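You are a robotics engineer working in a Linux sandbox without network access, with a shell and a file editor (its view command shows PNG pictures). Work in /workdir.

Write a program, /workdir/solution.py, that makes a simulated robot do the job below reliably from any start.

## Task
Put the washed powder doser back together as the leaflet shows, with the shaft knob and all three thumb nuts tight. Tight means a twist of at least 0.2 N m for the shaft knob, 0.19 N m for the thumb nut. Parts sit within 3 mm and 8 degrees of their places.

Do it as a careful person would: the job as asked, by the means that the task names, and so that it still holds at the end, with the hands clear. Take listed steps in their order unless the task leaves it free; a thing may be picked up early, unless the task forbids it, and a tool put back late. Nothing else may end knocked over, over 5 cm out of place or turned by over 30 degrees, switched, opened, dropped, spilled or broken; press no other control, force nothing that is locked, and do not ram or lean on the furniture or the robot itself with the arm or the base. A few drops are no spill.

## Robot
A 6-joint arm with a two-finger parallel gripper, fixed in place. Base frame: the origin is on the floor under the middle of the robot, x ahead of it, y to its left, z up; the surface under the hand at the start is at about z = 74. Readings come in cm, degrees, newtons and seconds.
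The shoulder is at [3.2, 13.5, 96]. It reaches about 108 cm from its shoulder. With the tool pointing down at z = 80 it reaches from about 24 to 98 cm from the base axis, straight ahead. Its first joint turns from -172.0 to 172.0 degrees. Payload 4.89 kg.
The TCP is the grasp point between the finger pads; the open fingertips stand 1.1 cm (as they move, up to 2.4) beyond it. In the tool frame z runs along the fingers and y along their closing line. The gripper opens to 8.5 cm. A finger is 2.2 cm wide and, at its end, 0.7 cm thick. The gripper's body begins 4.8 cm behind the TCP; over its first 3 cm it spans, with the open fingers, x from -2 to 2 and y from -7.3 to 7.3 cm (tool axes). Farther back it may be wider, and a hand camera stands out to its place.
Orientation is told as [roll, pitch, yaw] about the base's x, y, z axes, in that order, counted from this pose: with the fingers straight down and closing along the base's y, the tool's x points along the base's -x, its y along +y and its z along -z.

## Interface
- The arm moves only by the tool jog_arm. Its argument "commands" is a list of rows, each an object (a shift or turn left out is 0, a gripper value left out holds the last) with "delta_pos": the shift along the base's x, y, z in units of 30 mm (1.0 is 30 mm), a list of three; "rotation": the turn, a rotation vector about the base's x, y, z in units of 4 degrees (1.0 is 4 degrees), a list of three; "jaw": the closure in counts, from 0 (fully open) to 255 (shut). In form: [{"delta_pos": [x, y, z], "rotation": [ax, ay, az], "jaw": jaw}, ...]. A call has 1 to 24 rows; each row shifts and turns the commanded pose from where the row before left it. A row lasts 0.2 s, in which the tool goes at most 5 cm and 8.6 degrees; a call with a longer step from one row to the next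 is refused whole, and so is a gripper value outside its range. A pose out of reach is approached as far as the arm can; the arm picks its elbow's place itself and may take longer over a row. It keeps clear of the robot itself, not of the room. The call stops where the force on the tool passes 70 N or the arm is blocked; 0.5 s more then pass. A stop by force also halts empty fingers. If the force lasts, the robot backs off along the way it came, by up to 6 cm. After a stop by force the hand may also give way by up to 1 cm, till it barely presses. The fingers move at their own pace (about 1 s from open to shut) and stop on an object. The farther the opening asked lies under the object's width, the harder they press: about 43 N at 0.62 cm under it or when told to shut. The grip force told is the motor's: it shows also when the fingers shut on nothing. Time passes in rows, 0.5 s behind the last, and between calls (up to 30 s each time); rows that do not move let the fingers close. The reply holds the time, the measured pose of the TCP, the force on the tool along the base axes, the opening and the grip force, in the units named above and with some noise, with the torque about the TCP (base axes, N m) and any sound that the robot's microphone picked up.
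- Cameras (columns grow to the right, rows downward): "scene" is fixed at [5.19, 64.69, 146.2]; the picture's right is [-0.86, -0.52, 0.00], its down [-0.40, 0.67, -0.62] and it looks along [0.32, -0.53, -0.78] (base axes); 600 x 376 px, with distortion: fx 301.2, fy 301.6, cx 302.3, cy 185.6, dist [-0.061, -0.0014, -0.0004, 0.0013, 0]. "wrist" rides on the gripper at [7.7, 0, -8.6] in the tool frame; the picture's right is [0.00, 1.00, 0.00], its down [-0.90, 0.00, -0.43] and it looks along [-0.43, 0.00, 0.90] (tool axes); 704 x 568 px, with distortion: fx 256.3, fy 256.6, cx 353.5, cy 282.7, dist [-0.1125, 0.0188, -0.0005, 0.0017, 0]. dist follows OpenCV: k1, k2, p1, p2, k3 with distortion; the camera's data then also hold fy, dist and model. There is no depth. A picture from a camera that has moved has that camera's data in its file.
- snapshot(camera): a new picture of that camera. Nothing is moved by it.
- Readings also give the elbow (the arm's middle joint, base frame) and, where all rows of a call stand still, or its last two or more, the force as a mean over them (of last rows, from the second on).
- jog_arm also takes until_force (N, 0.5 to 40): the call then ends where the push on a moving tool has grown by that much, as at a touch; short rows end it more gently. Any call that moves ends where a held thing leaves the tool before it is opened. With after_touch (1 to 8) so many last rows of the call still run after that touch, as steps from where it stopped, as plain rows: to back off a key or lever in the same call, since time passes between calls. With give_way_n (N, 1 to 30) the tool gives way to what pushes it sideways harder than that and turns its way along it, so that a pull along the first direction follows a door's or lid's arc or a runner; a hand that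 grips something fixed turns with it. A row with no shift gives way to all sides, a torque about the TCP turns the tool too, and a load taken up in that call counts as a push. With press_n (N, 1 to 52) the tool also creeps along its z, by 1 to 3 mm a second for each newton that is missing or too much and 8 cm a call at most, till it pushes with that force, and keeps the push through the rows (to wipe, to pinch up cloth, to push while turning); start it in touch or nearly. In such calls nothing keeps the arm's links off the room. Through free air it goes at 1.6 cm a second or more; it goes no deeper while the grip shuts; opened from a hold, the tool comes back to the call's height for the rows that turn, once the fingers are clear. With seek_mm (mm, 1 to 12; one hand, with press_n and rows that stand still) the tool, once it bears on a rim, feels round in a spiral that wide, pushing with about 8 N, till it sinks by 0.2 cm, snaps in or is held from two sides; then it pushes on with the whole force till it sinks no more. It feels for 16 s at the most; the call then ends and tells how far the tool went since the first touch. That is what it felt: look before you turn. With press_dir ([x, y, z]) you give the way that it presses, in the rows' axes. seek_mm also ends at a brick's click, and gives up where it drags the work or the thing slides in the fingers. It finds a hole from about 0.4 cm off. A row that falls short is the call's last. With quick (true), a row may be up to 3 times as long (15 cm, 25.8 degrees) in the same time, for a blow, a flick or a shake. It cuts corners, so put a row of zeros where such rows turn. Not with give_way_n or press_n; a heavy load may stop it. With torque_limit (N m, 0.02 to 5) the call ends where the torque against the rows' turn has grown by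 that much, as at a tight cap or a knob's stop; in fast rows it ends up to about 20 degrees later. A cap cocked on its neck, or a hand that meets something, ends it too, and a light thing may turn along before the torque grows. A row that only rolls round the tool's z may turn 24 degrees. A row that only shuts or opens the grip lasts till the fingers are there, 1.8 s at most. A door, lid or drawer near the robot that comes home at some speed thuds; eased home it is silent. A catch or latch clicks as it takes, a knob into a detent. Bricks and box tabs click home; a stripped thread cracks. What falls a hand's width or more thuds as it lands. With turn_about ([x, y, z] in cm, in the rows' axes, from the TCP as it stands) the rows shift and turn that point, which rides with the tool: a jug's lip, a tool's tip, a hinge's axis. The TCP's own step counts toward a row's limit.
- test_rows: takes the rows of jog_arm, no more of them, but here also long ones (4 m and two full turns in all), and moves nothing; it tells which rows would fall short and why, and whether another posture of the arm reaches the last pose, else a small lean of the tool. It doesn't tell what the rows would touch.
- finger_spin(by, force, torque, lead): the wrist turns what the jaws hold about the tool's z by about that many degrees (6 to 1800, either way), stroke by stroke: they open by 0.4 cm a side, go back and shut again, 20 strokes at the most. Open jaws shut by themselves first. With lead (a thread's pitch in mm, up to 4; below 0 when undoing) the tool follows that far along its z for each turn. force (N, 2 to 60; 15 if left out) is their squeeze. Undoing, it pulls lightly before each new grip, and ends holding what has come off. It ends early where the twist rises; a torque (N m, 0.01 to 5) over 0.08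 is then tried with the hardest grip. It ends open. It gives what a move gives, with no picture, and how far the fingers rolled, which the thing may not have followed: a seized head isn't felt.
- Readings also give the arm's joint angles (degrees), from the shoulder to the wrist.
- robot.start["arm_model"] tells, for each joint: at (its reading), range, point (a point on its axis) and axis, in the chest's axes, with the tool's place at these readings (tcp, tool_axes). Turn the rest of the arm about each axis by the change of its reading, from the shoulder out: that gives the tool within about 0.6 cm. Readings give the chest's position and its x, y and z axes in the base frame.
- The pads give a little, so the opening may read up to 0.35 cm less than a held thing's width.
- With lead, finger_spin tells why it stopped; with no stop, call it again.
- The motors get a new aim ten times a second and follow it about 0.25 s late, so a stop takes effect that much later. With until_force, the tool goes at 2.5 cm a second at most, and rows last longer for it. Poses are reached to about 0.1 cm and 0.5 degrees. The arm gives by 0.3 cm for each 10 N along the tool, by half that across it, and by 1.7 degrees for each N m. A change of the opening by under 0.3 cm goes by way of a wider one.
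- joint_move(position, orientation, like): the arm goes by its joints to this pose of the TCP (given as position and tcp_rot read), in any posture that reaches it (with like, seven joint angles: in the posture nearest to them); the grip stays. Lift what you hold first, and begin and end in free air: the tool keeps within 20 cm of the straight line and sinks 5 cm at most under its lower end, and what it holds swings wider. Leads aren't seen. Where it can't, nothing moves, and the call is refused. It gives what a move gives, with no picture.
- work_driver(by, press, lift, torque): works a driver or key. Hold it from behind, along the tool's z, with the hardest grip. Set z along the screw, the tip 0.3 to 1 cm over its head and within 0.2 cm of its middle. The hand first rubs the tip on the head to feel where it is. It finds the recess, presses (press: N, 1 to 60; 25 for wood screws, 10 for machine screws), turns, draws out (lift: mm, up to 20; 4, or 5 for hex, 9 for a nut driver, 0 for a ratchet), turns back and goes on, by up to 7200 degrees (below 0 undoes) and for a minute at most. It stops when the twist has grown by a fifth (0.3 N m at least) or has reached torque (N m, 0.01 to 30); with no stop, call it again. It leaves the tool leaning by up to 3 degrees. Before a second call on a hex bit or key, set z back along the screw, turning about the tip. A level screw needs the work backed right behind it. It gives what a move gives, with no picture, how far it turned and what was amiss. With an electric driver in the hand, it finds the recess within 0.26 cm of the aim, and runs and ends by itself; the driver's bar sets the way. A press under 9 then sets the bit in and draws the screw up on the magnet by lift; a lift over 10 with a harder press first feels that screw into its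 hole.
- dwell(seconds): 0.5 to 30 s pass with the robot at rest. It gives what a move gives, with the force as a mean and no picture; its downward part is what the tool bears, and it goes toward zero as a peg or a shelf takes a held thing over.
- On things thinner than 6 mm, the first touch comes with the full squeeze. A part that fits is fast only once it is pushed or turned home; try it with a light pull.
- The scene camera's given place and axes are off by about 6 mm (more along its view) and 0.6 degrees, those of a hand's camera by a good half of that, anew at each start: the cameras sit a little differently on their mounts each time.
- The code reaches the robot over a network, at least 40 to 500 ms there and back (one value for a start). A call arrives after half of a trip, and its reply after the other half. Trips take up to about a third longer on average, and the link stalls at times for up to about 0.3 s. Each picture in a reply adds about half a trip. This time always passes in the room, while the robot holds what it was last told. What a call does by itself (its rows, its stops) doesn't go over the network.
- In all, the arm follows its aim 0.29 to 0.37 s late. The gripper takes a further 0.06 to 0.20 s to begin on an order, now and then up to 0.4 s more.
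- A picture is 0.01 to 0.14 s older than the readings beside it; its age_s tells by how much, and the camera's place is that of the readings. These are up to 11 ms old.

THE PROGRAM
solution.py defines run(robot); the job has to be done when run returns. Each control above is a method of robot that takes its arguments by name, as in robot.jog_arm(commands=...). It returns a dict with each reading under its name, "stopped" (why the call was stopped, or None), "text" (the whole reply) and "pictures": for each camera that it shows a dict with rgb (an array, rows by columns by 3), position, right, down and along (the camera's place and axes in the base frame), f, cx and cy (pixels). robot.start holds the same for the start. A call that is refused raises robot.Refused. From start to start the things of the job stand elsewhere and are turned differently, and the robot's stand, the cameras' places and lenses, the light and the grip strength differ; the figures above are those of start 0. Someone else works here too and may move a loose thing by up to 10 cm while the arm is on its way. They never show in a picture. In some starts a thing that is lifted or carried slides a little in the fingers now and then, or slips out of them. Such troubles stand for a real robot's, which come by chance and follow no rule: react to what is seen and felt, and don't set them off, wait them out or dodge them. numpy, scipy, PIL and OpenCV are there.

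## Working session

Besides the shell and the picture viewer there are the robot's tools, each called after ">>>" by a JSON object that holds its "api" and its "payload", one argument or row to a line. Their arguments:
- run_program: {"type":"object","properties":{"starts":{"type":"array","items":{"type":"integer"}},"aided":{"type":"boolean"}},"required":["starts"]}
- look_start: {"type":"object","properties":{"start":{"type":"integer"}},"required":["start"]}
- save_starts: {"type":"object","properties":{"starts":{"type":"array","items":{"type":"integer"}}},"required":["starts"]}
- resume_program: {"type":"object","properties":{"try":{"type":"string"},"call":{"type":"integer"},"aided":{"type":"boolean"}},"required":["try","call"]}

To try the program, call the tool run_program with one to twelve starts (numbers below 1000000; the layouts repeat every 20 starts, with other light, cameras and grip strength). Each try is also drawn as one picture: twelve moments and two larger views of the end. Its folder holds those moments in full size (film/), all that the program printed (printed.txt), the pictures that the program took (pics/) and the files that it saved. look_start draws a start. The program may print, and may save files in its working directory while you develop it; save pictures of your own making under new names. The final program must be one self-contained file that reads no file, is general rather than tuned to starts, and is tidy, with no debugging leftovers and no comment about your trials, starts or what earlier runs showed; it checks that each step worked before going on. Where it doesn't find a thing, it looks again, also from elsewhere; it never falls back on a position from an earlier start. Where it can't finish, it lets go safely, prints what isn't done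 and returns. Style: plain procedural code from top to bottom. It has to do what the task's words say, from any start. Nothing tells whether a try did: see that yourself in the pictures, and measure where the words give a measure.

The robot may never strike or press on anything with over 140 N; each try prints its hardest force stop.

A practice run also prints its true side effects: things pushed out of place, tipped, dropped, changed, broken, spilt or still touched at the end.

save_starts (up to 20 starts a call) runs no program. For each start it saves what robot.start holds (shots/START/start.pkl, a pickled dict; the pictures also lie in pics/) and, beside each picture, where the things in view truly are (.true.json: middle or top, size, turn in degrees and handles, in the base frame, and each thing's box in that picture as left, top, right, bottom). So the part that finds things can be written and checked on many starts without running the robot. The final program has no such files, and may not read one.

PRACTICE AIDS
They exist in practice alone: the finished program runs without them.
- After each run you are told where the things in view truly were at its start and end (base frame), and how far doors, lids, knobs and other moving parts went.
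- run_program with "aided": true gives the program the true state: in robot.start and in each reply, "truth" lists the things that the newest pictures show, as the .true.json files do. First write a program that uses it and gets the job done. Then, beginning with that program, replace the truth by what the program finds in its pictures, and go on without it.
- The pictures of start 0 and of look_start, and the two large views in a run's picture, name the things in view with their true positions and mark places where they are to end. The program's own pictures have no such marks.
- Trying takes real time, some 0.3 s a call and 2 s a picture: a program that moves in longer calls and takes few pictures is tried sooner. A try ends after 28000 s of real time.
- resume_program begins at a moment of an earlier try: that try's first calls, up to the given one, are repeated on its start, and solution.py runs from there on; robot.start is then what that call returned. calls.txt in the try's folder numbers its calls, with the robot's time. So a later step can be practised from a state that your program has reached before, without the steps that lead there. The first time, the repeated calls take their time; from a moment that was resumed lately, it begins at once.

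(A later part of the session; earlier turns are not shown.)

```bash
cd /workdir && cat src/a_core.py src/e_move.py src/f_plan.py
```

```text
"""Assembles the powder doser in the order of its leaflet.

Lengths are in cm, angles in degrees, forces in N. A pose is a pair (place, rotation matrix).
The doser's frame has its origin on the table under the shaft, x away from the label, y to the left.
"""
from itertools import product
from types import SimpleNamespace

import cv2
import numpy as np
from scipy.spatial import ConvexHull, cKDTree
from scipy.spatial.transform import Rotation

TABLE = 74.0
UP = np.array([0.0, 0.0, 1.0])
FINGERS_DOWN = np.diag([-1.0, 1.0, -1.0])
CAMERA_IN_TOOL = np.array([7.68, 0.0, -8.58])
CAMERA_SLANT = 25.5
UPPER_ARM, FOREARM = 42.5, 39.2
FULL_OPENING = 8.53
SPARE = 0.9

S = SimpleNamespace()


class Hitch(Exception):
    """A step didn't go as planned."""


# ---------------------------------------------------------------- geometry

def turn(vector):
    return Rotation.from_rotvec(np.radians(vector)).as_matrix()


def turn_vector(R):
    return np.degrees(Rotation.from_matrix(R).as_rotvec())


def about_z(angle):
    return turn([0, 0, angle])


def heading(vector):
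    return np.degrees(np.arctan2(vector[1], vector[0]))


def wrap(angle, period=360):
    return (angle + period / 2) % period - period / 2


def unit(vectors):
    return vectors / np.maximum(np.linalg.norm(vectors, axis=-1, keepdims=True), 1e-9)


def apart(a, b):
    return float(np.hypot(a[0] - b[0], a[1] - b[1]))


def tilt_of(R):
    return np.degrees(np.arccos(np.clip(R[2, 2], -1, 1)))


def compose(a, b):
    return a[0] + a[1] @ b[0], a[1] @ b[1]


def invert(a):
    return -a[1].T @ a[0], a[1].T


def place(pose, points):
    return pose[0] + np.asarray(points, float) @ pose[1].T


def level_pose(x, y, z, yaw=0.0):
    return np.array([x, y, z], float), about_z(yaw)


def tool_axes(yaw, lean=0.0):
    """The tool with its camera behind it as seen along yaw, the fingers leaning ahead by lean."""
    return about_z(yaw) @ turn([0, -lean, 0]) @ FINGERS_DOWN


def tip_depth(width):
    """How far the fingertips stand beyond the TCP at this opening."""
    return 2.4 + 5.715 * (np.sqrt(1 - (width / 11.43 - 0.105) ** 2) - 0.9945)


def box_corners(x, y, z):
    return np.array([[a, b, c] for a in x for b in y for c in z], float)


# ---------------------------------------------------------------- the arm

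def note(reply):
    S.p = np.array(reply["position"], float)
    S.R = Rotation.from_euler("xyz", reply["tcp_rot"], degrees=True).as_matrix() @ FINGERS_DOWN
    S.reply, S.width, S.force = reply, reply["width"], np.array(reply["ft_force"], float)
    return reply["stopped"] or ("out of reach" if "out of reach" in reply.get("text", "") else None)


def aim_anew():
    S.aim, S.checks = (S.p, S.R), np.ones(5)


def jog(rows, **options):
    """Runs the rows and keeps count of the commanded pose; returns why they were stopped, or None."""
    for first in range(0, len(rows), 24):
        stopped = note(S.robot.jog_arm(commands=rows[first:first + 24], **options))
        for step in rows[first:first + 24]:
            S.aim = nudged(S.aim, np.r_[step["delta_pos"], step["rotation"]] * (3, 3, 3, 4, 4, 4))
        if stopped or "press_n" in options or "give_way_n" in options:
            aim_anew()
        if stopped:
            return stopped
    return None


def steady():
    """Sets the count of the commanded pose right by a reading in free air; all but its yaw scatters around it."""
    error = np.r_[S.p - S.aim[0], turn_vector(S.R @ S.aim[1].T)]
    log("steady", error.round(2), S.checks[:3])  #DBG
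    if np.abs(error[:3]).max() > 1 or np.abs(error[3:]).max() > 3:
        aim_anew()
    else:
        S.checks = np.minimum(S.checks + 1, 8)
        S.aim = nudged(S.aim, np.r_[np.clip(error[:5], -0.25, 0.25) / S.checks, error[5]])


def row(shift=(0, 0, 0), rotation=(0, 0, 0)):
    return {"delta_pos": [float(a) / 3 for a in shift], "rotation": [float(a) / 4 for a in rotation]}


def jaw_row(width):
    return {**row(), "jaw": int(np.clip(round((FULL_OPENING - width) * 30), 0, 255))}


def open_to(width):
    if abs(S.width - width) > 0.1:
        jog([jaw_row(width)])


def wrist_joints(p, R):
    """Where the three joints of the wrist are in this pose, from the hand to the forearm."""
    wrist = p - 24.2 * R[:, 2]
    offset = wrist - S.pivot
    across = about_z(heading(offset) - np.degrees(np.arcsin(13.3 / max(np.hypot(*offset[:2]), 14))))[:, 1]
    middle = wrist - 10 * unit(np.cross(R[:, 2], across))
    return np.array([wrist, middle, middle - 13.3 * across])


def arm_line(p, R):
    """Points along the middle of the arm in this pose, from the wrist over the elbow to the upper arm."""
    wrist, middle, end = wrist_joints(p, R)
    span, across = np.linalg.norm(end - S.pivot), middle - end
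    rise = np.degrees(np.arccos(min(1, (UPPER_ARM ** 2 + span ** 2 - FOREARM ** 2) / (2 * UPPER_ARM * span))))
    elbow = S.pivot + UPPER_ARM * turn(-rise * unit(across)) @ unit(end - S.pivot)
    return np.vstack([wrist, middle, end + across / 2, np.linspace(end, elbow, 6),
                      np.linspace(elbow, S.pivot, 5)[:3] + across])


def yaw_of(R):
    """The tool's yaw, its lean left aside."""
    M = R @ FINGERS_DOWN
    return np.degrees(np.arctan2(M[1, 0] - M[0, 1], M[0, 0] + M[1, 1]))


def twist(p, R):
    """How far the last joint is from its middle in this pose."""
    joints = wrist_joints(p, R)
    return heading((joints[1] - joints[0]) @ R)


def stretch(p, R):
    """The distance from shoulder to wrist in this pose; the straight arm spans 81.7."""
    return float(np.linalg.norm(wrist_joints(p, R)[2] - S.pivot))


def swing(p, R):
    """The first joint's angle in this pose; beyond -108 the forearm meets the pole on the robot's stand."""
    return heading(wrist_joints(p, R)[2] - S.pivot)


def leeway(p, R):
    """How much nearer the wrist may come to the shoulder; under the shoulder's level the stand is in its way."""
    offset = wrist_joints(p, R)[2] - S.pivot
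    return np.linalg.norm(offset) - 18 + min(0, offset[2])


def load():
    """Points on the held part, in the tool's frame."""
    return place(invert(S.grip.pose), BODIES[S.held.kind]) if S.held else np.zeros((1, 3))


def wall_push(p, R):
    """The shift that takes the wrist, the hand and its load off the walls; zero where they are clear."""
    links, camera = box_corners((-2, 2), (-7.3, 7.3), (-8, -4)), box_corners((-5.6, 10.2), (-2, 2), (-14, -8))
    joints, hand, push = wrist_joints(p, R), place((p, R), np.r_[links, camera, load()]), 0 * UP
    for way, limit in S.walls:
        push += way * min(0, limit - (joints @ way).max() - 7.5, limit - (hand @ way).max() - 1)
    return push


def reachable(p, R):
    return leeway(p, R) > 1 and stretch(p, R) < 81 and abs(twist(p, R)) < 166 and swing(p, R) > -104


def pulled_in(pose):
    """The pose, shifted till it is in reach and the arm is clear of its own column, the pole and the walls."""
    p, R = pose
    while leeway(p, R) < 0:
        p = p + 0.3 * unit((p - S.pivot) * [1, 1, 0])
    while -150 < swing(p, R) < -106:
        p = S.pivot + about_z(0.5) @ (p - S.pivot)
    while stretch(p, R) > 81 and apart(p, S.pivot) > 40:
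        p = p + 0.3 * unit((S.pivot - p) * [1, 1, 0])
    return p + wall_push(p, R), R


def above(pose, height):
    return pose[0] + height * UP, pose[1]


def backed(tool, distance):
    return tool[0] - distance * tool[1][:, 2], tool[1]


def poses_between(start, end, step):
    """The way from pose to pose: round the robot's column, and with the last joint inside its range."""
    (p0, R0), (p1, R1) = start, end
    a0, a1 = p0 - S.pivot, p1 - S.pivot
    arc = wrap(heading(a1) - heading(a0))
    yaw0, yaw1 = yaw_of(R0), yaw_of(R1)
    spin = wrap(yaw1 - yaw0)
    spin += 360 * round((twist(p1, R1) - twist(p0, R0) + arc - spin) / 360)
    lean0, lean1 = turn_vector(R0 @ tool_axes(yaw0).T), turn_vector(R1 @ tool_axes(yaw1).T)

    def blend(first, last, t):
        bend = arc if abs(arc) > 40 else 0
        return about_z(bend * t) @ (first + t * (about_z(-bend) @ last - first))

    def pose_at(t):
        return S.pivot + blend(a0, a1, t), turn(blend(lean0, lean1, t)) @ tool_axes(yaw0 + spin * t)

    fine = [pose_at(t) for t in np.linspace(0, 1, 21)]
    count = max(20 * max(np.linalg.norm(b[0] - a[0]) / step, np.linalg.norm(turn_vector(b[1] @ a[1].T)) / 8)
                for a, b in zip(fine, fine[1:]))
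    return [start, *[pulled_in(pose_at(t)) for t in np.linspace(0, 1, int(np.ceil(count)) + 1)[1:-1]], end]


def rows_between(start, end, step):
    poses = poses_between(start, end, step)
    return [row(b[0] - a[0], turn_vector(b[1] @ a[1].T)) for a, b in zip(poses, poses[1:])]


def move(*poses, step=4.0, rest=0):
    """Goes through the poses, pausing at each corner."""
    rows, last = [], S.aim
    for pose in poses:
        rows += ([row()] if rows else []) + rows_between(last, pose, step)
        last = pose
    stopped = jog(rows + [row()] * rest)
    if stopped:
        raise Hitch(f"the move ended early ({stopped})")


def advance(way, length, force, pace=0.5):
    """Goes this way by length, or till it meets this force; tells whether it did."""
    count, (p, R), checks = max(1, int(np.ceil(length / pace))), S.aim, S.checks
    stopped = jog([row(way * length / count)] * count, until_force=force)
    if stopped:
        S.aim, S.checks = (p + way * ((S.p - p) @ way), R), np.where(np.abs(np.r_[way, 0, 0]) > 0.3, 1, checks)
    return bool(stopped)


def look():
    return make_view(S.robot.snapshot(camera="wrist")["pictures"]["wrist"], S.width)


def camera_at(point, yaw, lean=0.0):
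    """The tool pose that puts the camera at this point."""
    R = tool_axes(yaw, lean)
    return np.array(point, float) - R @ CAMERA_IN_TOOL, R


# ---------------------------------------------------------------- room for the gripper

def lathe(*profile, at=(0, 0)):
    """Points on the skin of a round body, given as (radius, height) pairs."""
    rings = []
    for a, b in zip(np.array(profile, float), profile[1:]):
        for radius, z in np.linspace(a, b, int(np.linalg.norm(b - a) / 0.45) + 2):
            angles = np.linspace(0, 2 * np.pi, int(radius * 18) + 1, endpoint=False)
            rings.append(np.c_[at[0] + radius * np.cos(angles), at[1] + radius * np.sin(angles), z + 0 * angles])
    return np.vstack(rings)


def block(*spans):
    return box_corners(*[np.linspace(low, high, int((high - low) / 0.5) + 2) for low, high in spans])


BODIES = {
    "white disc": lathe((7.2, 0), (7.2, 1), (1.6, 1), (1.6, 2.6), (0, 2.6)),
    "blue disc": lathe((7.2, 0), (7.2, 0.8), (1.6, 0.8), (1.6, 2.2), (0, 2.2)),
    "ring": lathe((1.6, 0), (1.6, 1.2), (1, 1.2)),
    "sleeve": lathe((1.6, 0), (1.6, 4.6), (1.3, 4.6)),
    "knob": lathe((1.4, 0), (1.64, 0.9), (1.64, 2.2), (0, 2.2)),
    "nut": lathe((0.87, 0), (1.2, 0.45), (1.2, 1.6), (0, 1.6)),
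    "wiper": np.r_[block((-4.35, 4.35), (-1.1, 1.1), (0, 1.2)), block((0.4, 4), (-0.15, 0.15), (-1.2, 0))],
    "bridge": block((-11.6, 11.6), (-2.2, 2.2), (0, 1)),
    "hopper": lathe((1.6, 0), (1.6, 2.8), (2, 2.9), (4.5, 7.1), (4.6, 11.3), (4.3, 11.3)),
    "screen": lathe((4.2, 0), (4.2, 0.5), (0.7, 0.5), (0.7, 3), (0, 3)),
    "lid": lathe((4.7, 0), (4.7, 1), (1.05, 1), (1.05, 3.1), (0, 3.1)),
    "doser": np.vstack([
        block((-8.5, 8.5), (-12.5, 12.5), (3.6, 4)), lathe((7.4, 4.5), (0.9, 4.5), (0.9, 10.4), (0.4, 11.6)),
        lathe((1, 4), (1, 10.3), (0.4, 12.7), at=WIPER_POST),
        *[lathe((0.8, 4), (0.8, 11.2), (0.4, 11.2), (0.4, 13.2), at=at) for at in BRIDGE_POSTS],
        *[lathe((0.9, 0), (0.9, 3.5), at=at) for at in rectangle(7.2, 11.2)]]),
}
HEIGHTS = {kind: body[:, 2].max() for kind, body in BODIES.items()}
EITHER_WAY_UP = ("sleeve", "ring", "bridge")

# The free room beyond the table's sides, which are told in the doser's frame: a wall stands right behind it.
ROOM_BEYOND_TABLE = (((1, 0, 0), 1), ((0, 1, 0), 15), ((0, -1, 0), 22))

# The ways in which a part can lie on the table, as turns from upright; the first is its usual one.
LIES = {**{kind: [(0, 0, 0), (0, 14, 0)] for kind in BODIES},
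        **{kind: [(0, 0, 0), (0, 90, 0)] for kind in ("sleeve", "ring")},
        **{kind: [(0, 0, 0), (0, 14, 0), (0, 165, 0)] for kind in ("white disc", "blue disc")},
        "screen": [(0, 0, 0), (0, 14, 0), (0, 146, 0)],
        "lid": [(0, 0, 0), (0, 14, 0), (0, 152, 0), (0, 180, 0)],
        "nut": [(0, 0, 0), (0, 50, 0), (0, 90, 0), (0, 180, 0)],
        "knob": [(0, 0, 0), (0, 75, 0), (0, 180, 0)],
        "hopper": [(0, 0, 0), (0, 67, 0), (0, 90, 0), (0, 180, 0)],
        "wiper": [(0, -14, 0), (52, 0, 0), (-52, 0, 0), (90, 0, 0), (-90, 0, 0), (180, 0, 0), (0, 90, 0)]}
MIDDLES = {kind: (body.min(0) + body.max(0)) / 2 for kind, body in BODIES.items()}


def resting(kind, R, at, level=TABLE):
    """The pose of a part that is turned like this and rests on the level, its middle over at."""
    body = BODIES[kind] @ R.T
    return np.r_[at[:2] - (body.min(0) + body.max(0))[:2] / 2, level - body[:, 2].min()], R


def standing(pose):
    return tilt_of(pose[1]) < 30


def normalised(kind, pose):
    """The same pose, told with the right side up where the part has none."""
    if kind in EITHER_WAY_UP and pose[1][2, 2] < -0.1:
        return compose(pose, (HEIGHTS[kind] * UP, turn([180, 0, 0])))
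    return pose


def form_of(part):
    return (SHAPES if standing(part.pose) else WHOLES)[part.kind]


def middle_of(part):
    return place(part.pose, MIDDLES[part.kind])


def without(parts, part):
    return [other for other in parts if other is not part]


def solid(mask, size):
    return cv2.morphologyEx(mask.astype(np.uint8), cv2.MORPH_OPEN, np.ones((size, size))) > 0


def table_grid():
    """Cells over all the table: in the doser's frame, and in the robot's."""
    local = plan_grid((0, 0), 68, 0.4)
    return local, S.base[0][:2] + local @ S.base[1][:2, :2].T


def map_table(views):
    """Notes the table's outline, the room around it, and points on the leaflet behind the doser."""
    local, grid = table_grid()
    table, seen = fused([table_view(view) for view in views], grid, TABLE, "table")
    top = grid[solid(table > 0.7, 12)]
    S.outline = ConvexHull(top).equations
    for side, room in ROOM_BEYOND_TABLE:
        way = S.base[1] @ side
        S.walls.append((way, (top @ way[:2]).max() + room))
    leaflet = solid((cv2.medianBlur(table, 5) < 0.4) & seen & (local[..., 0] > 9), 24)
    for strip, line in zip(leaflet[::3], local[::3]):
        if strip.any() and abs(line[0, 1]) < 62:
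            u, v = line[strip.argmax()]
            slope = [(u + 0.45 * z + back, v, z) for z in range(28) for back in range(0, 28 - z, 2)]
            S.leaflet = np.r_[S.leaflet, place(S.base, slope)]


def map_holders(views):
    """Notes points on the black holders, of which only the hopper's is broad and tall; the hopper in it hides it.

    What is known of them gives way where three of these views show the place from near by.
    """
    views, (_, grid), points = [table_view(view) for view in views], table_grid(), []
    vacant, tall = on_table(grid) > 3, solid(fused(views, grid, TABLE + 3.1, "holder")[0] > 0.7, 11)
    for part in S.loose:
        in_holder = part.kind == "hopper" and standing(part.pose) and part.pose[0][2] > TABLE + 0.3
        for core in place(part.pose, CORES[part.kind]) if part.kind != "wiper" else ():
            distance = np.linalg.norm(grid - core[:2], axis=-1)
            vacant, tall = vacant & (distance > FEET[part.kind] + 0.6), tall | in_holder & (distance < 4.6)
    for height in np.arange(0.6, 3.7, 0.5):
        low = height < 2 and fused(views, grid, TABLE + height, "holder")[0] > 0.8
        black = solid((tall | low) & vacant, 3)
        points.append(np.c_[grid[black], np.full(black.sum(), TABLE + height)])
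    old, new = S.holders, np.vstack(points)
    if len(old):
        old, new = old[times_seen(views, old) < 3], new[times_seen(views, new) >= 3]
    S.holders = np.r_[old, new]


def times_seen(views, points):
    return sum(sees(view, project(view, points)) & (np.linalg.norm(points - view.origin, axis=1) < 48)
               for view in views)


def obstacles(but=None):
    things = [place(part.pose, BODIES[part.kind]) for part in S.loose + S.fitted if part is not but]
    return np.vstack([place(S.base, BODIES["doser"]), S.leaflet, S.holders, *things])


def unhidden(views, middle, but=None):
    """The views without the places where a known thing may hide a part that has its middle here."""
    points = surroundings(obstacles(but), middle, middle[2] + 1)[0]
    return [masked(view, points, 0.4) for view in views]


def surroundings(points, middle, lowest=TABLE):
    """The obstacles that the gripper can meet near middle, and a search tree of all that the arm can meet."""
    near = (np.linalg.norm(points[:, :2] - middle[:2], axis=1) < 26) & (points[:, 2] > lowest)
    return points[near], cKDTree(points[::3], balanced_tree=False)


def gripper_boxes(width, opening):
    """The gripper between two openings, as boxes (low and high corner) on one side of the tool."""
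    inner, outer, tip = width / 2, opening / 2, tip_depth(width)
    link = np.linspace(outer + 3.05, max(outer + 3.05, 6.7), 4)
    return np.array([[(-1.1, inner, -30), (1.1, outer + 0.8, tip)],
                     [(-1.35, inner, -30), (1.35, outer + 1.5, tip - 1.5)],
                     [(-1.95, inner, -30), (1.95, link[0], tip - 3.6)],
                     [(-1.6, inner, -30), (1.6, link[1] + 0.1, -3.2)],
                     [(-2, 0, -30), (2, link[2], -4.5)],
                     [(-2, 0, -30), (2, link[3], -5.6)],
                     [(-5.6, 0, -30), (10.2, 1.8, -7.9)],
                     [(-3.9, 0, -30), (3.9, 3.9, -9.9)]])


def box_feet(tool, boxes):
    """The lowest level of each box."""
    up = tool[1][2]
    return tool[0][2] + (boxes[:, :, ::2] * up[::2]).min(1).sum(1) - abs(up[1]) * boxes[:, 1, 1]


def clearance(tool, boxes, scene):
    """The least gap around gripper and arm as they come into this pose, from above or along the fingers."""
    points, everything = scene
    feet, arm = box_feet(tool, boxes) - TABLE, arm_line(*tool)
    gap = min(feet[1:].min(), np.inf if feet[0] > 0.1 else -2,
              arm[:, 2].min() - TABLE - 7, everything.query(arm, distance_upper_bound=12)[0].min() - 7.5)
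    for rise in (0, 1.2, 2.5, 4, 6) if tool[1][2, 2] > -0.995 else (0,):
        local = (points - tool[0] - rise * UP) @ tool[1]
        local[:, 1] = np.abs(local[:, 1])
        local = local[(local[:, 2] < 4.5) & (local[:, 1] < 9.5) & (np.abs(local[:, 0] - 2.3) < 10.2)]
        for low, high in boxes if len(local) else ():
            beyond = np.maximum(low - local, local - high)
            gap = min(gap, (np.linalg.norm(np.maximum(beyond, 0), axis=1) + np.minimum(beyond.max(1), 0)).min())
    return gap


def ease(tool, grip, spare, scene, enough, headroom):
    """How well the gripper fits into this pose, opened by spare: up to enough, and below 0 where it touches."""
    if not (reachable(*tool) and reachable(*above(tool, headroom))):
        return -np.inf
    if wall_push(*tool).any() or wall_push(*backed(tool, 8)).any():
        return -np.inf
    gap = clearance(tool, gripper_boxes(grip.width, grip.width + spare), scene)
    return min(gap, enough) + 3 * min(gap - 0.1, 0)


def best_of(options):
    """The option whose first item is the greatest."""
    return max(options, key=lambda option: option[0], default=(-np.inf, None))


# ---------------------------------------------------------------- choosing a grip

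# For each part: the width that the fingers close on, and the height of their tips over the part's foot.
GRIPS = {"white disc": (3.2, 1.25), "blue disc": (3.2, 1.0), "ring": (3.2, 0.2), "sleeve": (3.2, 3.3),
         "knob": (3.4, 0.9), "nut": (2.4, 0.45), "wiper": (2.2, 0.25), "bridge": (0.96, 0.2),
         "hopper": (0.45, 8.8), "screen": (1.36, 1.3), "lid": (2.1, 1.35)}
SCREWED = ("knob", "nut")
LEANS = (0, -12, 12, -24, 24, -36, 36)


def grip_spots(kind, lean):
    """Where on a part the fingers may close: x, y, the tool's yaw, the width, and what speaks against it."""
    yaws, width = range(0, 360, 60 if kind == "knob" else 15), GRIPS[kind][0]
    if kind == "bridge":
        beside_hole = [(0, y, yaw, width, 0) for y in (-1.72, 1.72) for yaw in (0, 180) if lean == 0]
        return beside_hole + [(x, 0, yaw, 4.4, 0.05 + 0.03 * abs(x))
                              for x in (0, -2.7, 2.7, -5, 5, -7.5, 7.5) for yaw in (0, 180)]
    if kind == "wiper":
        return [(x, 0, yaw, width, 0.05 * abs(x + 1)) for x in (-2, -1, 0, 1, 2, 3) for yaw in (0, 180)]
    if kind == "hopper":
        return [(*about_z(yaw)[:2, 1] * side, yaw, width, 0) for yaw in yaws for side in (-4.38, 4.38)]
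    return [(*about_z(yaw)[:2, 0] * off, yaw, width, 0.3 * abs(off)) for yaw in yaws
            for off in ((0,) if kind in SCREWED else (0, -0.55, 0.55))]


def upright_grips(kind, leans):
    """The grips on a standing part: the tool's pose in its frame, the width, and what speaks against each."""
    for lean in leans:
        edge = 0.7 * np.clip(lean / 25, -1, 1)
        z = GRIPS[kind][1] + (1.1 - abs(edge)) * np.sin(np.radians(abs(lean)))
        for x, y, yaw, width, cost in grip_spots(kind, lean):
            R = tool_axes(yaw, lean)
            yield SimpleNamespace(pose=(np.array([x, y, z]) - R @ (edge, 0, tip_depth(width)), R),
                                  width=width, cost=cost + 0.008 * abs(lean), lie=turn(LIES[kind][0]))


def ranked(part, grips, points):
    """The grips that the part can be taken with where it lies, the best first, each with its rating.

    A grip counts for less each time that one like it was tried in this step of the job.
    """
    scene, options, best = surroundings(points, part.pose[0], TABLE + 0.1), [], -np.inf
    for grip in grips:
        if 0.75 - grip.cost > best - 0.4:
            tool = compose(part.pose, grip.pose)
            rating = ease(tool, grip, SPARE, scene, 0.75, 4) - grip.cost - 0.0005 * abs(twist(*tool))
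            rating -= 0.5 * sum(apart(tool[0], p) < 1.5 and np.trace(tool[1] @ R.T) > 2.6 for p, R in S.tried)
            options, best = options + [(rating, grip)], max(best, rating)
    return sorted([option for option in options if option[0] > -2], key=lambda option: -option[0])


def seat_scene(seat, but=None):
    return surroundings(obstacles(but), seat[0], seat[0][2] - 1.5)


def plan_setting(kind, grip, seat, scene):
    """The best of the ways in which a part that is held in this grip sits alike on its seat: rating and pose."""
    options, count = [], 24 if kind == "knob" else SIDES.get(kind, 24)
    for k in range(count):
        pose = compose(seat, level_pose(0, 0, 0, 360 * k / count))
        tool = compose(pose, grip.pose)
        rating = ease(tool, grip, 0.55, scene, 0.5, ENTRIES[kind] + 1)
        options.append((rating - 0.0005 * abs(twist(*tool) - 160 * (kind in SCREWED)), pose))
    return best_of(options)


def plan_grip(part, seat):
    """The grip with the most room both where a standing part is and at its seat: its rating and the grip."""
    scene, best = seat_scene(seat, part), (-np.inf, None)
    grips = upright_grips(part.kind, (0,) if part.kind in SCREWED else LEANS)
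    for rating, grip in ranked(part, grips, obstacles(part)):
        if rating + 0.4 < best[0]:
            break
        best = best_of([best, (rating + plan_setting(part.kind, grip, seat, scene)[0], grip)])
    return best


def way_out(part):
    """The least level shift that takes a part clear of what hangs over it."""
    body, (points, _) = place(part.pose, BODIES[part.kind]), surroundings(obstacles(part), part.pose[0])
    beside = cKDTree(points)
    overhead = cKDTree(points[points[:, 2] > body[:, 2].max() + 0.3][:, :2].reshape(-1, 2))
    room = min(0.3, beside.query(body)[0].min()) - 0.05
    for length in np.arange(0, 9, 0.75):
        for way in [about_z(angle)[:, 0] for angle in range(0, 360, 20)] if length else [0 * UP]:
            if overhead.query((body + length * way)[:, :2], distance_upper_bound=0.55)[0].min() > 0.55 and all(
                    beside.query(body + t * way, distance_upper_bound=1)[0].min() > room
                    for t in np.arange(0.4, length + 0.4, 0.4)):
                return length * way
    return 0 * UP
```

```bash
cd /workdir && cat src/h_hand.py src/z_run.py src/g_seat.py
```

```text
# ---------------------------------------------------------------- getting about

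def hang(R):
    """How far the gripper or what it holds reaches under the TCP."""
    return -min(box_feet((0 * UP, R), gripper_boxes(0, S.width)).min(), (load() @ R[2]).min())


def go(*poses, step=4.0):
    """Goes through the poses and comes to rest in free air."""
    move(*poses, step=min(step, 2.5) if S.held else step, rest=2)
    steady()


def is_clear(way, points):
    """Whether the gripper and what it holds keep their distance from these points in all poses of the way."""
    boxes, beside, carried = gripper_boxes(0, S.width), cKDTree(points), load()[::3]
    return all(beside.query(place(pose, carried), distance_upper_bound=2)[0].min() > 1.7
               and clearance(pose, boxes, surroundings(points, pose[0])) > 1.2 for pose in way)


def travel(goal):
    """Goes to the goal: with empty hand over the top of everything, with a part no higher than need be."""
    start, corners = S.aim, []
    if apart(S.p, goal[0]) > 1.5 or np.linalg.norm(turn_vector(goal[1] @ S.R.T)) > 8:
        points, depth = obstacles(), max(hang(R) for _, R in poses_between(start, goal, 50))
        top = max([TABLE + 13.2] + [place(part.pose, BODIES[part.kind])[:, 2].max() for part in S.fitted + S.loose])
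        least = (TABLE + 5 if S.held else top + 1.5) + depth
        for height in np.arange(least, max(top + 1.5 + depth, TABLE + 32) + 2.5, 2.5):
            ends = [pulled_in(above(pose, max(0, height - pose[0][2]))) for pose in (start, goal)]
            if is_clear(poses_between(*ends, 2)[-2:0:-1], points[points[:, 2] > TABLE + 2]):
                break
        corners = [pose for pose, end in zip(ends, (start, goal)) if pose[0][2] > end[0][2] + 0.3]
    go(*corners, goal)


def shoot(point, yaw, lean=0.0):
    """A picture with the camera at this point, or as near to it as reach and room allow."""
    p, R = camera_at(point, yaw, lean)
    outward = unit((p - S.pivot) * [1, 1, 0])
    p = p + outward * max(0, 32 - apart(p - 24.2 * R[:, 2], S.pivot))
    pose, points = pulled_in((p, R)), obstacles()
    excess = twist(*pose) - np.clip(twist(*pose), -160, 160)
    pose = pose[0], pose[1] @ about_z(excess)
    while clearance(pose, gripper_boxes(0, S.width), surroundings(points, pose[0])) < 1.5:
        pose = pulled_in(above(pose, 2))
    try:
        travel(pose)
    except Hitch as hitch:
        if "out of reach" not in str(hitch):
            raise
        jog([row()] * 3)
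    return look()


def views_around(point, height, sides=(-110, 0, 110)):
    """Pictures of this point from several sides, counted from the robot's."""
    yaws = [heading(point - S.pivot) + side for side in sides]
    return [shoot(point + about_z(yaw) @ (-0.45 * height, 0, height), yaw) for yaw in yaws]


# ---------------------------------------------------------------- taking and leaving a part

def blade_seen(views, pose):
    """How much black the views show where the blade of a wiper in this pose is, and how much over its back."""
    points, total = place(pose, [(x, 0, z) for z in (-0.7, 1.9) for x in np.linspace(0.8, 3.6, 6)]), np.zeros(12)
    for view in views:
        pixels = project(view, points)
        total += sample(colour_map(view, "black"), pixels) / 255 * sees(view, pixels) / len(views)
    return total[:6].mean(), total[6:].mean()


def remeasure(part, views):
    """Measures a loose part anew; False if the last view doesn't show it where and how it was."""
    views = unhidden(views, place(part.pose, MIDDLES[part.kind] + HEIGHTS[part.kind] / 3 * UP), part)
    form, least = form_of(part), 0.2 if part.kind in EDGES and not standing(part.pose) else 0.35
    pose = fit(views, form, part.pose, part.slack, (7, 4, 2.5, 1.5))[0]
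    support = fit(views[-1:], form, pose, np.divide(part.slack, 20), (1.5,))[2]
    log("remeasure", part.kind, (pose[0] - part.pose[0]).round(2), turn_vector(pose[1] @ part.pose[1].T).round(1), round(support, 2))  #DBG
    if support < least or part.kind == "wiper" and standing(pose) and blade_seen(views, pose)[1] > 0.5:
        return False
    part.pose = pose
    return True


def depth_in(kind, grip):
    """How far the gripper has to draw back from this grip till the fingers are clear of the part."""
    local = place(invert(grip.pose), BODIES[kind])
    return tip_depth(grip.width) - local[np.abs(local[:, 0]) < 1.5, 2].min()


def holding():
    return S.held is not None and 0.45 * min(S.grip.width, GRIPS[S.held.kind][0]) < S.width < S.grip.width + 0.6


def check_hold():
    if not holding():
        raise Hitch("it slipped out of the fingers")


def let_go(spare):
    """Opens a little and draws the fingers back from the held part."""
    open_to(max(S.width, S.grip.width) + spare)
    distance = depth_in(S.held.kind, S.grip) + 1
    S.held = None
    clear = pulled_in(backed(S.aim, distance))
    go(clear, pulled_in(above(clear, max(1, 7 - distance))), step=1.5)


def take(part, grip):
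    """Grips a loose part and lifts it clear."""
    kind, views, clear = part.kind, [], depth_in(part.kind, grip)
    log("take", kind, part.pose[0].round(1), "tilt", round(tilt_of(part.pose[1])), "grip", grip.pose[0].round(2), round(grip.width, 2), "lean", round(tilt_of(compose(part.pose, grip.pose)[1] @ FINGERS_DOWN)))  #DBG
    S.focus = part.pose[0]
    S.tried.append(compose(part.pose, grip.pose))
    if part.slack == FREE:
        views = views_around(middle_of(part), 16 + 0.7 * HEIGHTS[kind], (-70, 70))
    for way_there, distance in ((travel, clear + 10), (go, clear + 2.5)):
        way_there(pulled_in(backed(compose(part.pose, grip.pose), distance)))
        open_to(grip.width + SPARE)
        views.append(look())
        if not remeasure(part, views):
            S.loose = without(S.loose, part)
            raise Hitch("it isn't where it was")
    tool = compose(part.pose, grip.pose)
    go(backed(tool, clear + 0.6))
    way = tool[1][:, 2]
    advance(way, (tool[0] - S.aim[0]) @ way, 6)
    log("down", (S.p - tool[0]).round(2), S.force)  #DBG
    S.held, S.grip, S.loose = part, SimpleNamespace(**vars(grip)), without(S.loose, part)
    if (tool[0] - S.p) @ way > 0.4:
        let_go(SPARE)
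        raise Hitch("the fingers met something on their way down")
    jog([jaw_row(0)])
    jog([row()] * 2)
    S.grip = getattr(grip, "closed", S.grip)
    log("shut", S.width, S.reply["finger_force"], (S.p - tool[0]).round(2), S.force)  #DBG
    if not holding():
        S.phantoms.append(middle_of(part))
        let_go(SPARE)
        raise Hitch("the fingers didn't close on it")
    view = look()
    if part.slack != FREE and standing(part.pose):
        remeasure(part, [view])
    if not hasattr(grip, "closed"):
        S.grip.pose = compose(invert(part.pose), view.tool)
    log("grip", (S.grip.pose[0] - grip.pose[0]).round(2), turn_vector(S.grip.pose[1] @ grip.pose[1].T).round(1))  #DBG
    shift = way_out(part)
    if shift.any():
        log("way out", shift.round(1))  #DBG
        advance(UP, 0.3, 15)
        advance(unit(shift), np.linalg.norm(shift), 12)
    if advance(UP, 3.5, 15) and holding():
        let_go(SPARE)
        raise Hitch("it is caught under something")
    check_hold()


def lay_down(pose):
    """Sets the held part down on the table in this pose."""
    part, tool = S.held, laying_pose(pose, S.grip)
    S.focus = None
    travel(above(tool, 3))
    check_hold()
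    advance(-UP, 3.1, 4, 0.3)
    log("laid", part.kind, pose[0].round(1), "tilt", round(tilt_of(pose[1])), (S.p - tool[0]).round(2), S.width)  #DBG
    S.focus = pose[0]
    let_go(SPARE)
    if not inspect(part.kind, pose):
        raise Hitch("it didn't stay where it was set down")


# ---------------------------------------------------------------- the job

def find_doser(start):
    """Finds the doser, first in the pictures at the start, else from other places."""
    views = [make_view(start["pictures"]["scene"]), make_view(start["pictures"]["wrist"], S.width)]
    _, base = best_of(spot_doser(view, (55, -10), 62) for view in views)
    move((np.r_[S.p[:2], max(S.p[2], TABLE + 39)], S.R))
    places = [S.pivot + 55 * about_z(bearing)[:, 0] for bearing in (0, -45, 45, -90, 90)]
    for middle in ([base[0]] if base else []) + places:
        bearing = heading(middle - S.pivot)
        go(pulled_in(camera_at(np.r_[middle[:2], TABLE] + about_z(bearing) @ (-12, 0, 47), bearing)))
        view = look()
        score, base = spot_doser(view, middle, 45)
        log("doser", round(score, 2))  #DBG
        if score > 0.4:
            S.base = base if base[1][:, 0] @ (base[0] - S.pivot) > 0 else (base[0], base[1] @ about_z(180))
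            return view
    raise Hitch("the doser wasn't found")


def survey(start):
    """Measures the doser, sets the hand camera right by it, and finds the parts and fixtures around it."""
    views = [find_doser(start)] + tour()
    for side, back, lean in ((-110, 4, 0), (-60, 13, 25), (0, 4, 0), (60, 13, 25), (110, 4, 0)):
        views.append(shoot(place(S.base, about_z(side) @ (-back, 0, 25)), heading(S.base[1][:, 0]) + side, lean))
    S.base, S.mount, support, _ = fit(views, SHAPES["doser"], S.base, (1, 1, 0, 0, 0, 3),
                                      (16, 12, 8, 5, 3, 2, 1.5), (0.5,) * 6)
    log("base", S.base[0].round(2), heading(S.base[1][:, 0]).round(2), S.mount.round(3), round(support, 2))  #DBG
    if support < 0.4:
        raise Hitch("the doser couldn't be measured")
    S.calibrated = True
    for view in views:
        view.free = free_of_gripper(view)
    find_parts(views, S.base[0], 66)
    log("missed", {kind: missed(kind) for kind in COUNTS if missed(kind)})  #DBG
    map_table(views)
    map_holders(views)
    if any(missed(kind) for kind in COUNTS):
        look_again(tour(), S.base[0], 66)


def free_hand():
    """Sets down on the table what the hand still holds. Fingers that lost their part may have shut on the doser."""
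    jog([row()] * 4)
    if holding():
        _, pose = plan_laying(S.held, S.grip)
        if pose is None:
            raise Hitch("there is no place to set it down")
        lay_down(pose)
    elif S.reply["finger_force"] > 5:
        open_to(S.width + SPARE)
    S.held = None


def regroup(kind, step):
    """After a hitch: frees the hand, and looks what has become of the things where it happened."""
    free_hand()
    S.focus = np.r_[(S.p if S.focus is None else S.focus)[:2], TABLE]
    near_seat = len(S.fitted) == step and apart(S.focus, seat_of(kind)[0]) < 8
    if near_seat and missed(kind):
        S.fitted.append(on_seat(kind, seat_of(kind)))
        is_seated(S.fitted[-1], 0.05)
    look_again(views_around(S.focus, 32), S.focus, 40)
    if near_seat and missed(kind) and len(S.fitted) == step:
        inspect(kind, above(seat_of(kind), 0.5))
    if missed(kind):
        look_again(tour(), S.base[0], 66)
    for middle in [S.base[0]] + [S.focus] * (apart(S.focus, S.base[0]) > 10):
        if missed(kind):
            comb(kind, middle)


def prospect(part):
    """How well a loose part will be gripped where it is once the parts before it are fitted: rating and seat."""
    loose, done, later = S.loose, S.fitted, ORDER[len(ORDER) - ORDER[::-1].index(part.kind):]
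    S.loose, S.fitted = [other for other in loose if other.kind in later], list(done)
    for kind in ORDER[len(done):-len(later) - 1]:
        S.fitted.append(on_seat(kind, seat_of(kind)))
    seat = seat_of(part.kind)
    rating = plan_grip(part, seat)[0]
    S.loose, S.fitted = loose, done
    return rating, seat


def make_room():
    """Sets a low part aside that the discs would hem in; tells whether there was one."""
    for part in S.loose:
        if part.kind in ("knob", "wiper", "nut", "bridge") and apart(part.pose[0], S.base[0]) < 19:
            rating, seat = prospect(part)
            detour, grip, pose = plan_detour(part, seat) if rating < 0.3 else (-np.inf, None, None)
            log("prospect", part.kind, round(rating, 2), round(detour, 2))  #DBG
            if detour > max(rating + 0.4, 0.2):
                take(part, grip)
                lay_down(pose)
                return True
    return False


def fit_next(kind):
    """Fits the part of this kind that is easiest to take, or first brings one upright and within reach.

    One that has fallen on the doser goes before the others, as it may be in their way.
    """
    parts = sorted([part for part in S.loose if part.kind == kind], key=lambda part: apart(part.pose[0], S.base[0]))
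    parts = [part for part in parts if middle_of(part)[2] > TABLE + 4] or parts
    if not parts:
        S.phantoms = []
        raise Hitch("it wasn't found")
    seat, best = seat_of(kind), (-np.inf, None, None)
    for part in parts:
        if standing(part.pose) and best[0] < 1:
            best = best_of([best, (*plan_grip(part, seat), part)])
    rating, grip, part = best
    log("plan", kind, round(rating, 2))  #DBG
    if rating < 0.2 + 0.3 * min(S.hitches, 2):
        detour = best_of((*plan_detour(part, seat), part) for part in parts)
        log("detour", round(detour[0], 2))  #DBG
        if detour[0] > rating + 0.2:
            _, grip, pose, part = detour
            take(part, grip)
            lay_down(pose)
            return
    if grip is None:
        S.focus, S.loose = middle_of(parts[0]), without(S.loose, parts[0])
        S.phantoms.append(S.focus)
        raise Hitch("there is no way to grip it")
    take(part, grip)
    put(seat)


def install(kind):
    """Keeps at one step of the leaflet till it is done."""
    step, troubled, S.hitches, S.tried, S.phantoms = len(S.fitted), False, 0, [], []
    for _ in range(26):
        try:
            if troubled:
                regroup(kind, step)
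            troubled = False
            if len(S.fitted) == step:
                if not (kind in ("white disc", "blue disc") and S.hitches < 2 and make_room()):
                    fit_next(kind)
            elif not is_tight(S.fitted[step]):
                screw_again(S.fitted[step])
        except (Hitch, S.robot.Refused) as hitch:
            print(f"{kind}: {hitch}")
            log("HITCH", kind, hitch, S.p.round(1), S.width)  #DBG
            S.hitches, troubled = S.hitches + 1, True
        if len(S.fitted) > step and is_tight(S.fitted[step]) and not troubled or S.hitches > 8:
            break
    if len(S.fitted) == step:
        raise Hitch(f"the {kind} couldn't be fitted")


def stand_clear():
    """Leaves the hand empty and well clear of everything."""
    try:
        free_hand()
    except (Hitch, S.robot.Refused):
        if holding():
            advance(-UP, S.p[2] - TABLE - 3, 4)
            open_to(S.width + SPARE)
    jog(rows_between(S.aim, pulled_in(above(S.aim, max(0, TABLE + 38 - S.aim[0][2]))), 4))


def run(robot):
    S.robot, S.mount, S.calibrated, S.focus, S.tours = robot, np.zeros(6), False, None, 0
    S.loose, S.fitted, S.phantoms, S.walls, S.held = [], [], [], [], None
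    S.leaflet, S.holders = np.empty((0, 3)), np.empty((0, 3))
    S.pivot = np.add(robot.start["arm_model"]["point"][0], robot.start["chest position"])
    note(robot.start)
    aim_anew()
    try:
        survey(robot.start)
        for kind in ORDER:
            checkpoint()  #DBG
            install(kind)
    except Exception as fault:
        print(f"Stopped: {fault}.")
        log("EXC", traceback.format_exc())  #DBG
    checkpoint()  #DBG
    stand_clear()
    undone = [f"the {part.kind} may not be tight" for part in S.fitted if not is_tight(part)]
    undone += [f"the {kind} isn't fitted" for kind in ORDER[len(S.fitted):]]
    print("Not done: " + ", ".join(undone) + "." if undone else "The doser is assembled.")
# ---------------------------------------------------------------- where the parts belong

ORDER = (["white disc", "ring"] + ["sleeve"] * 6
         + ["blue disc", "knob", "wiper", "nut", "bridge", "nut", "nut", "hopper", "screen", "lid"])

# How far over its seat a part first meets the doser.
ENTRIES = {"white disc": 7.2, "ring": 4.6, "sleeve": 1.0, "blue disc": 3.4, "knob": 1.2, "wiper": 2.4,
           "nut": 1.2, "bridge": 2.0, "hopper": 2.9, "screen": 4.0, "lid": 0.7}


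def fitted(kind):
    return [part for part in S.fitted if part.kind == kind]


def within_reach(seat):
    """The seat of a knob or nut, leaned toward the robot as far as the arm needs to work along its axis."""
    axis = unit(np.cross(seat[0] - S.pivot, UP))
    for lean in np.arange(0, 12, 0.5):
        pose = seat[0] + 0.8 * (UP - turn(lean * axis) @ UP), turn(lean * axis) @ seat[1]
        if stretch(*above(compose(pose, (3 * UP, FINGERS_DOWN)), 2.3)) < 80.9:
            break
    return pose


def seat_of(kind):
    """The pose in which the next part of this kind belongs."""
    done = len(fitted(kind))
    if kind == "sleeve":
        return compose(fitted("white disc")[0].pose, level_pose(*POCKETS[done], 0))
    if kind == "blue disc":
        return above(fitted("white disc")[0].pose, 3.8)
    if kind in ("screen", "lid"):
        return above(fitted("hopper")[0].pose, 7.3 if kind == "screen" else 10.6)
    if kind == "nut":
        return within_reach(compose(S.base, level_pose(*(WIPER_POST, *BRIDGE_POSTS)[done], 12.2 if done else 11.7)))
    if kind == "knob":
        return within_reach(compose(S.base, level_pose(0, 0, 10.6)))
    return compose(S.base, {
        "white disc": level_pose(0, 0, 4.6), "ring": level_pose(0, 0, 7.2),
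        "wiper": level_pose(WIPER_POST[0], WIPER_POST[1] + WIPER_HOLE, 10.5, -90),
        "bridge": level_pose(*HOPPER_SEAT, 11.2, 90), "hopper": level_pose(*HOPPER_SEAT, 9.4)}[kind])
```

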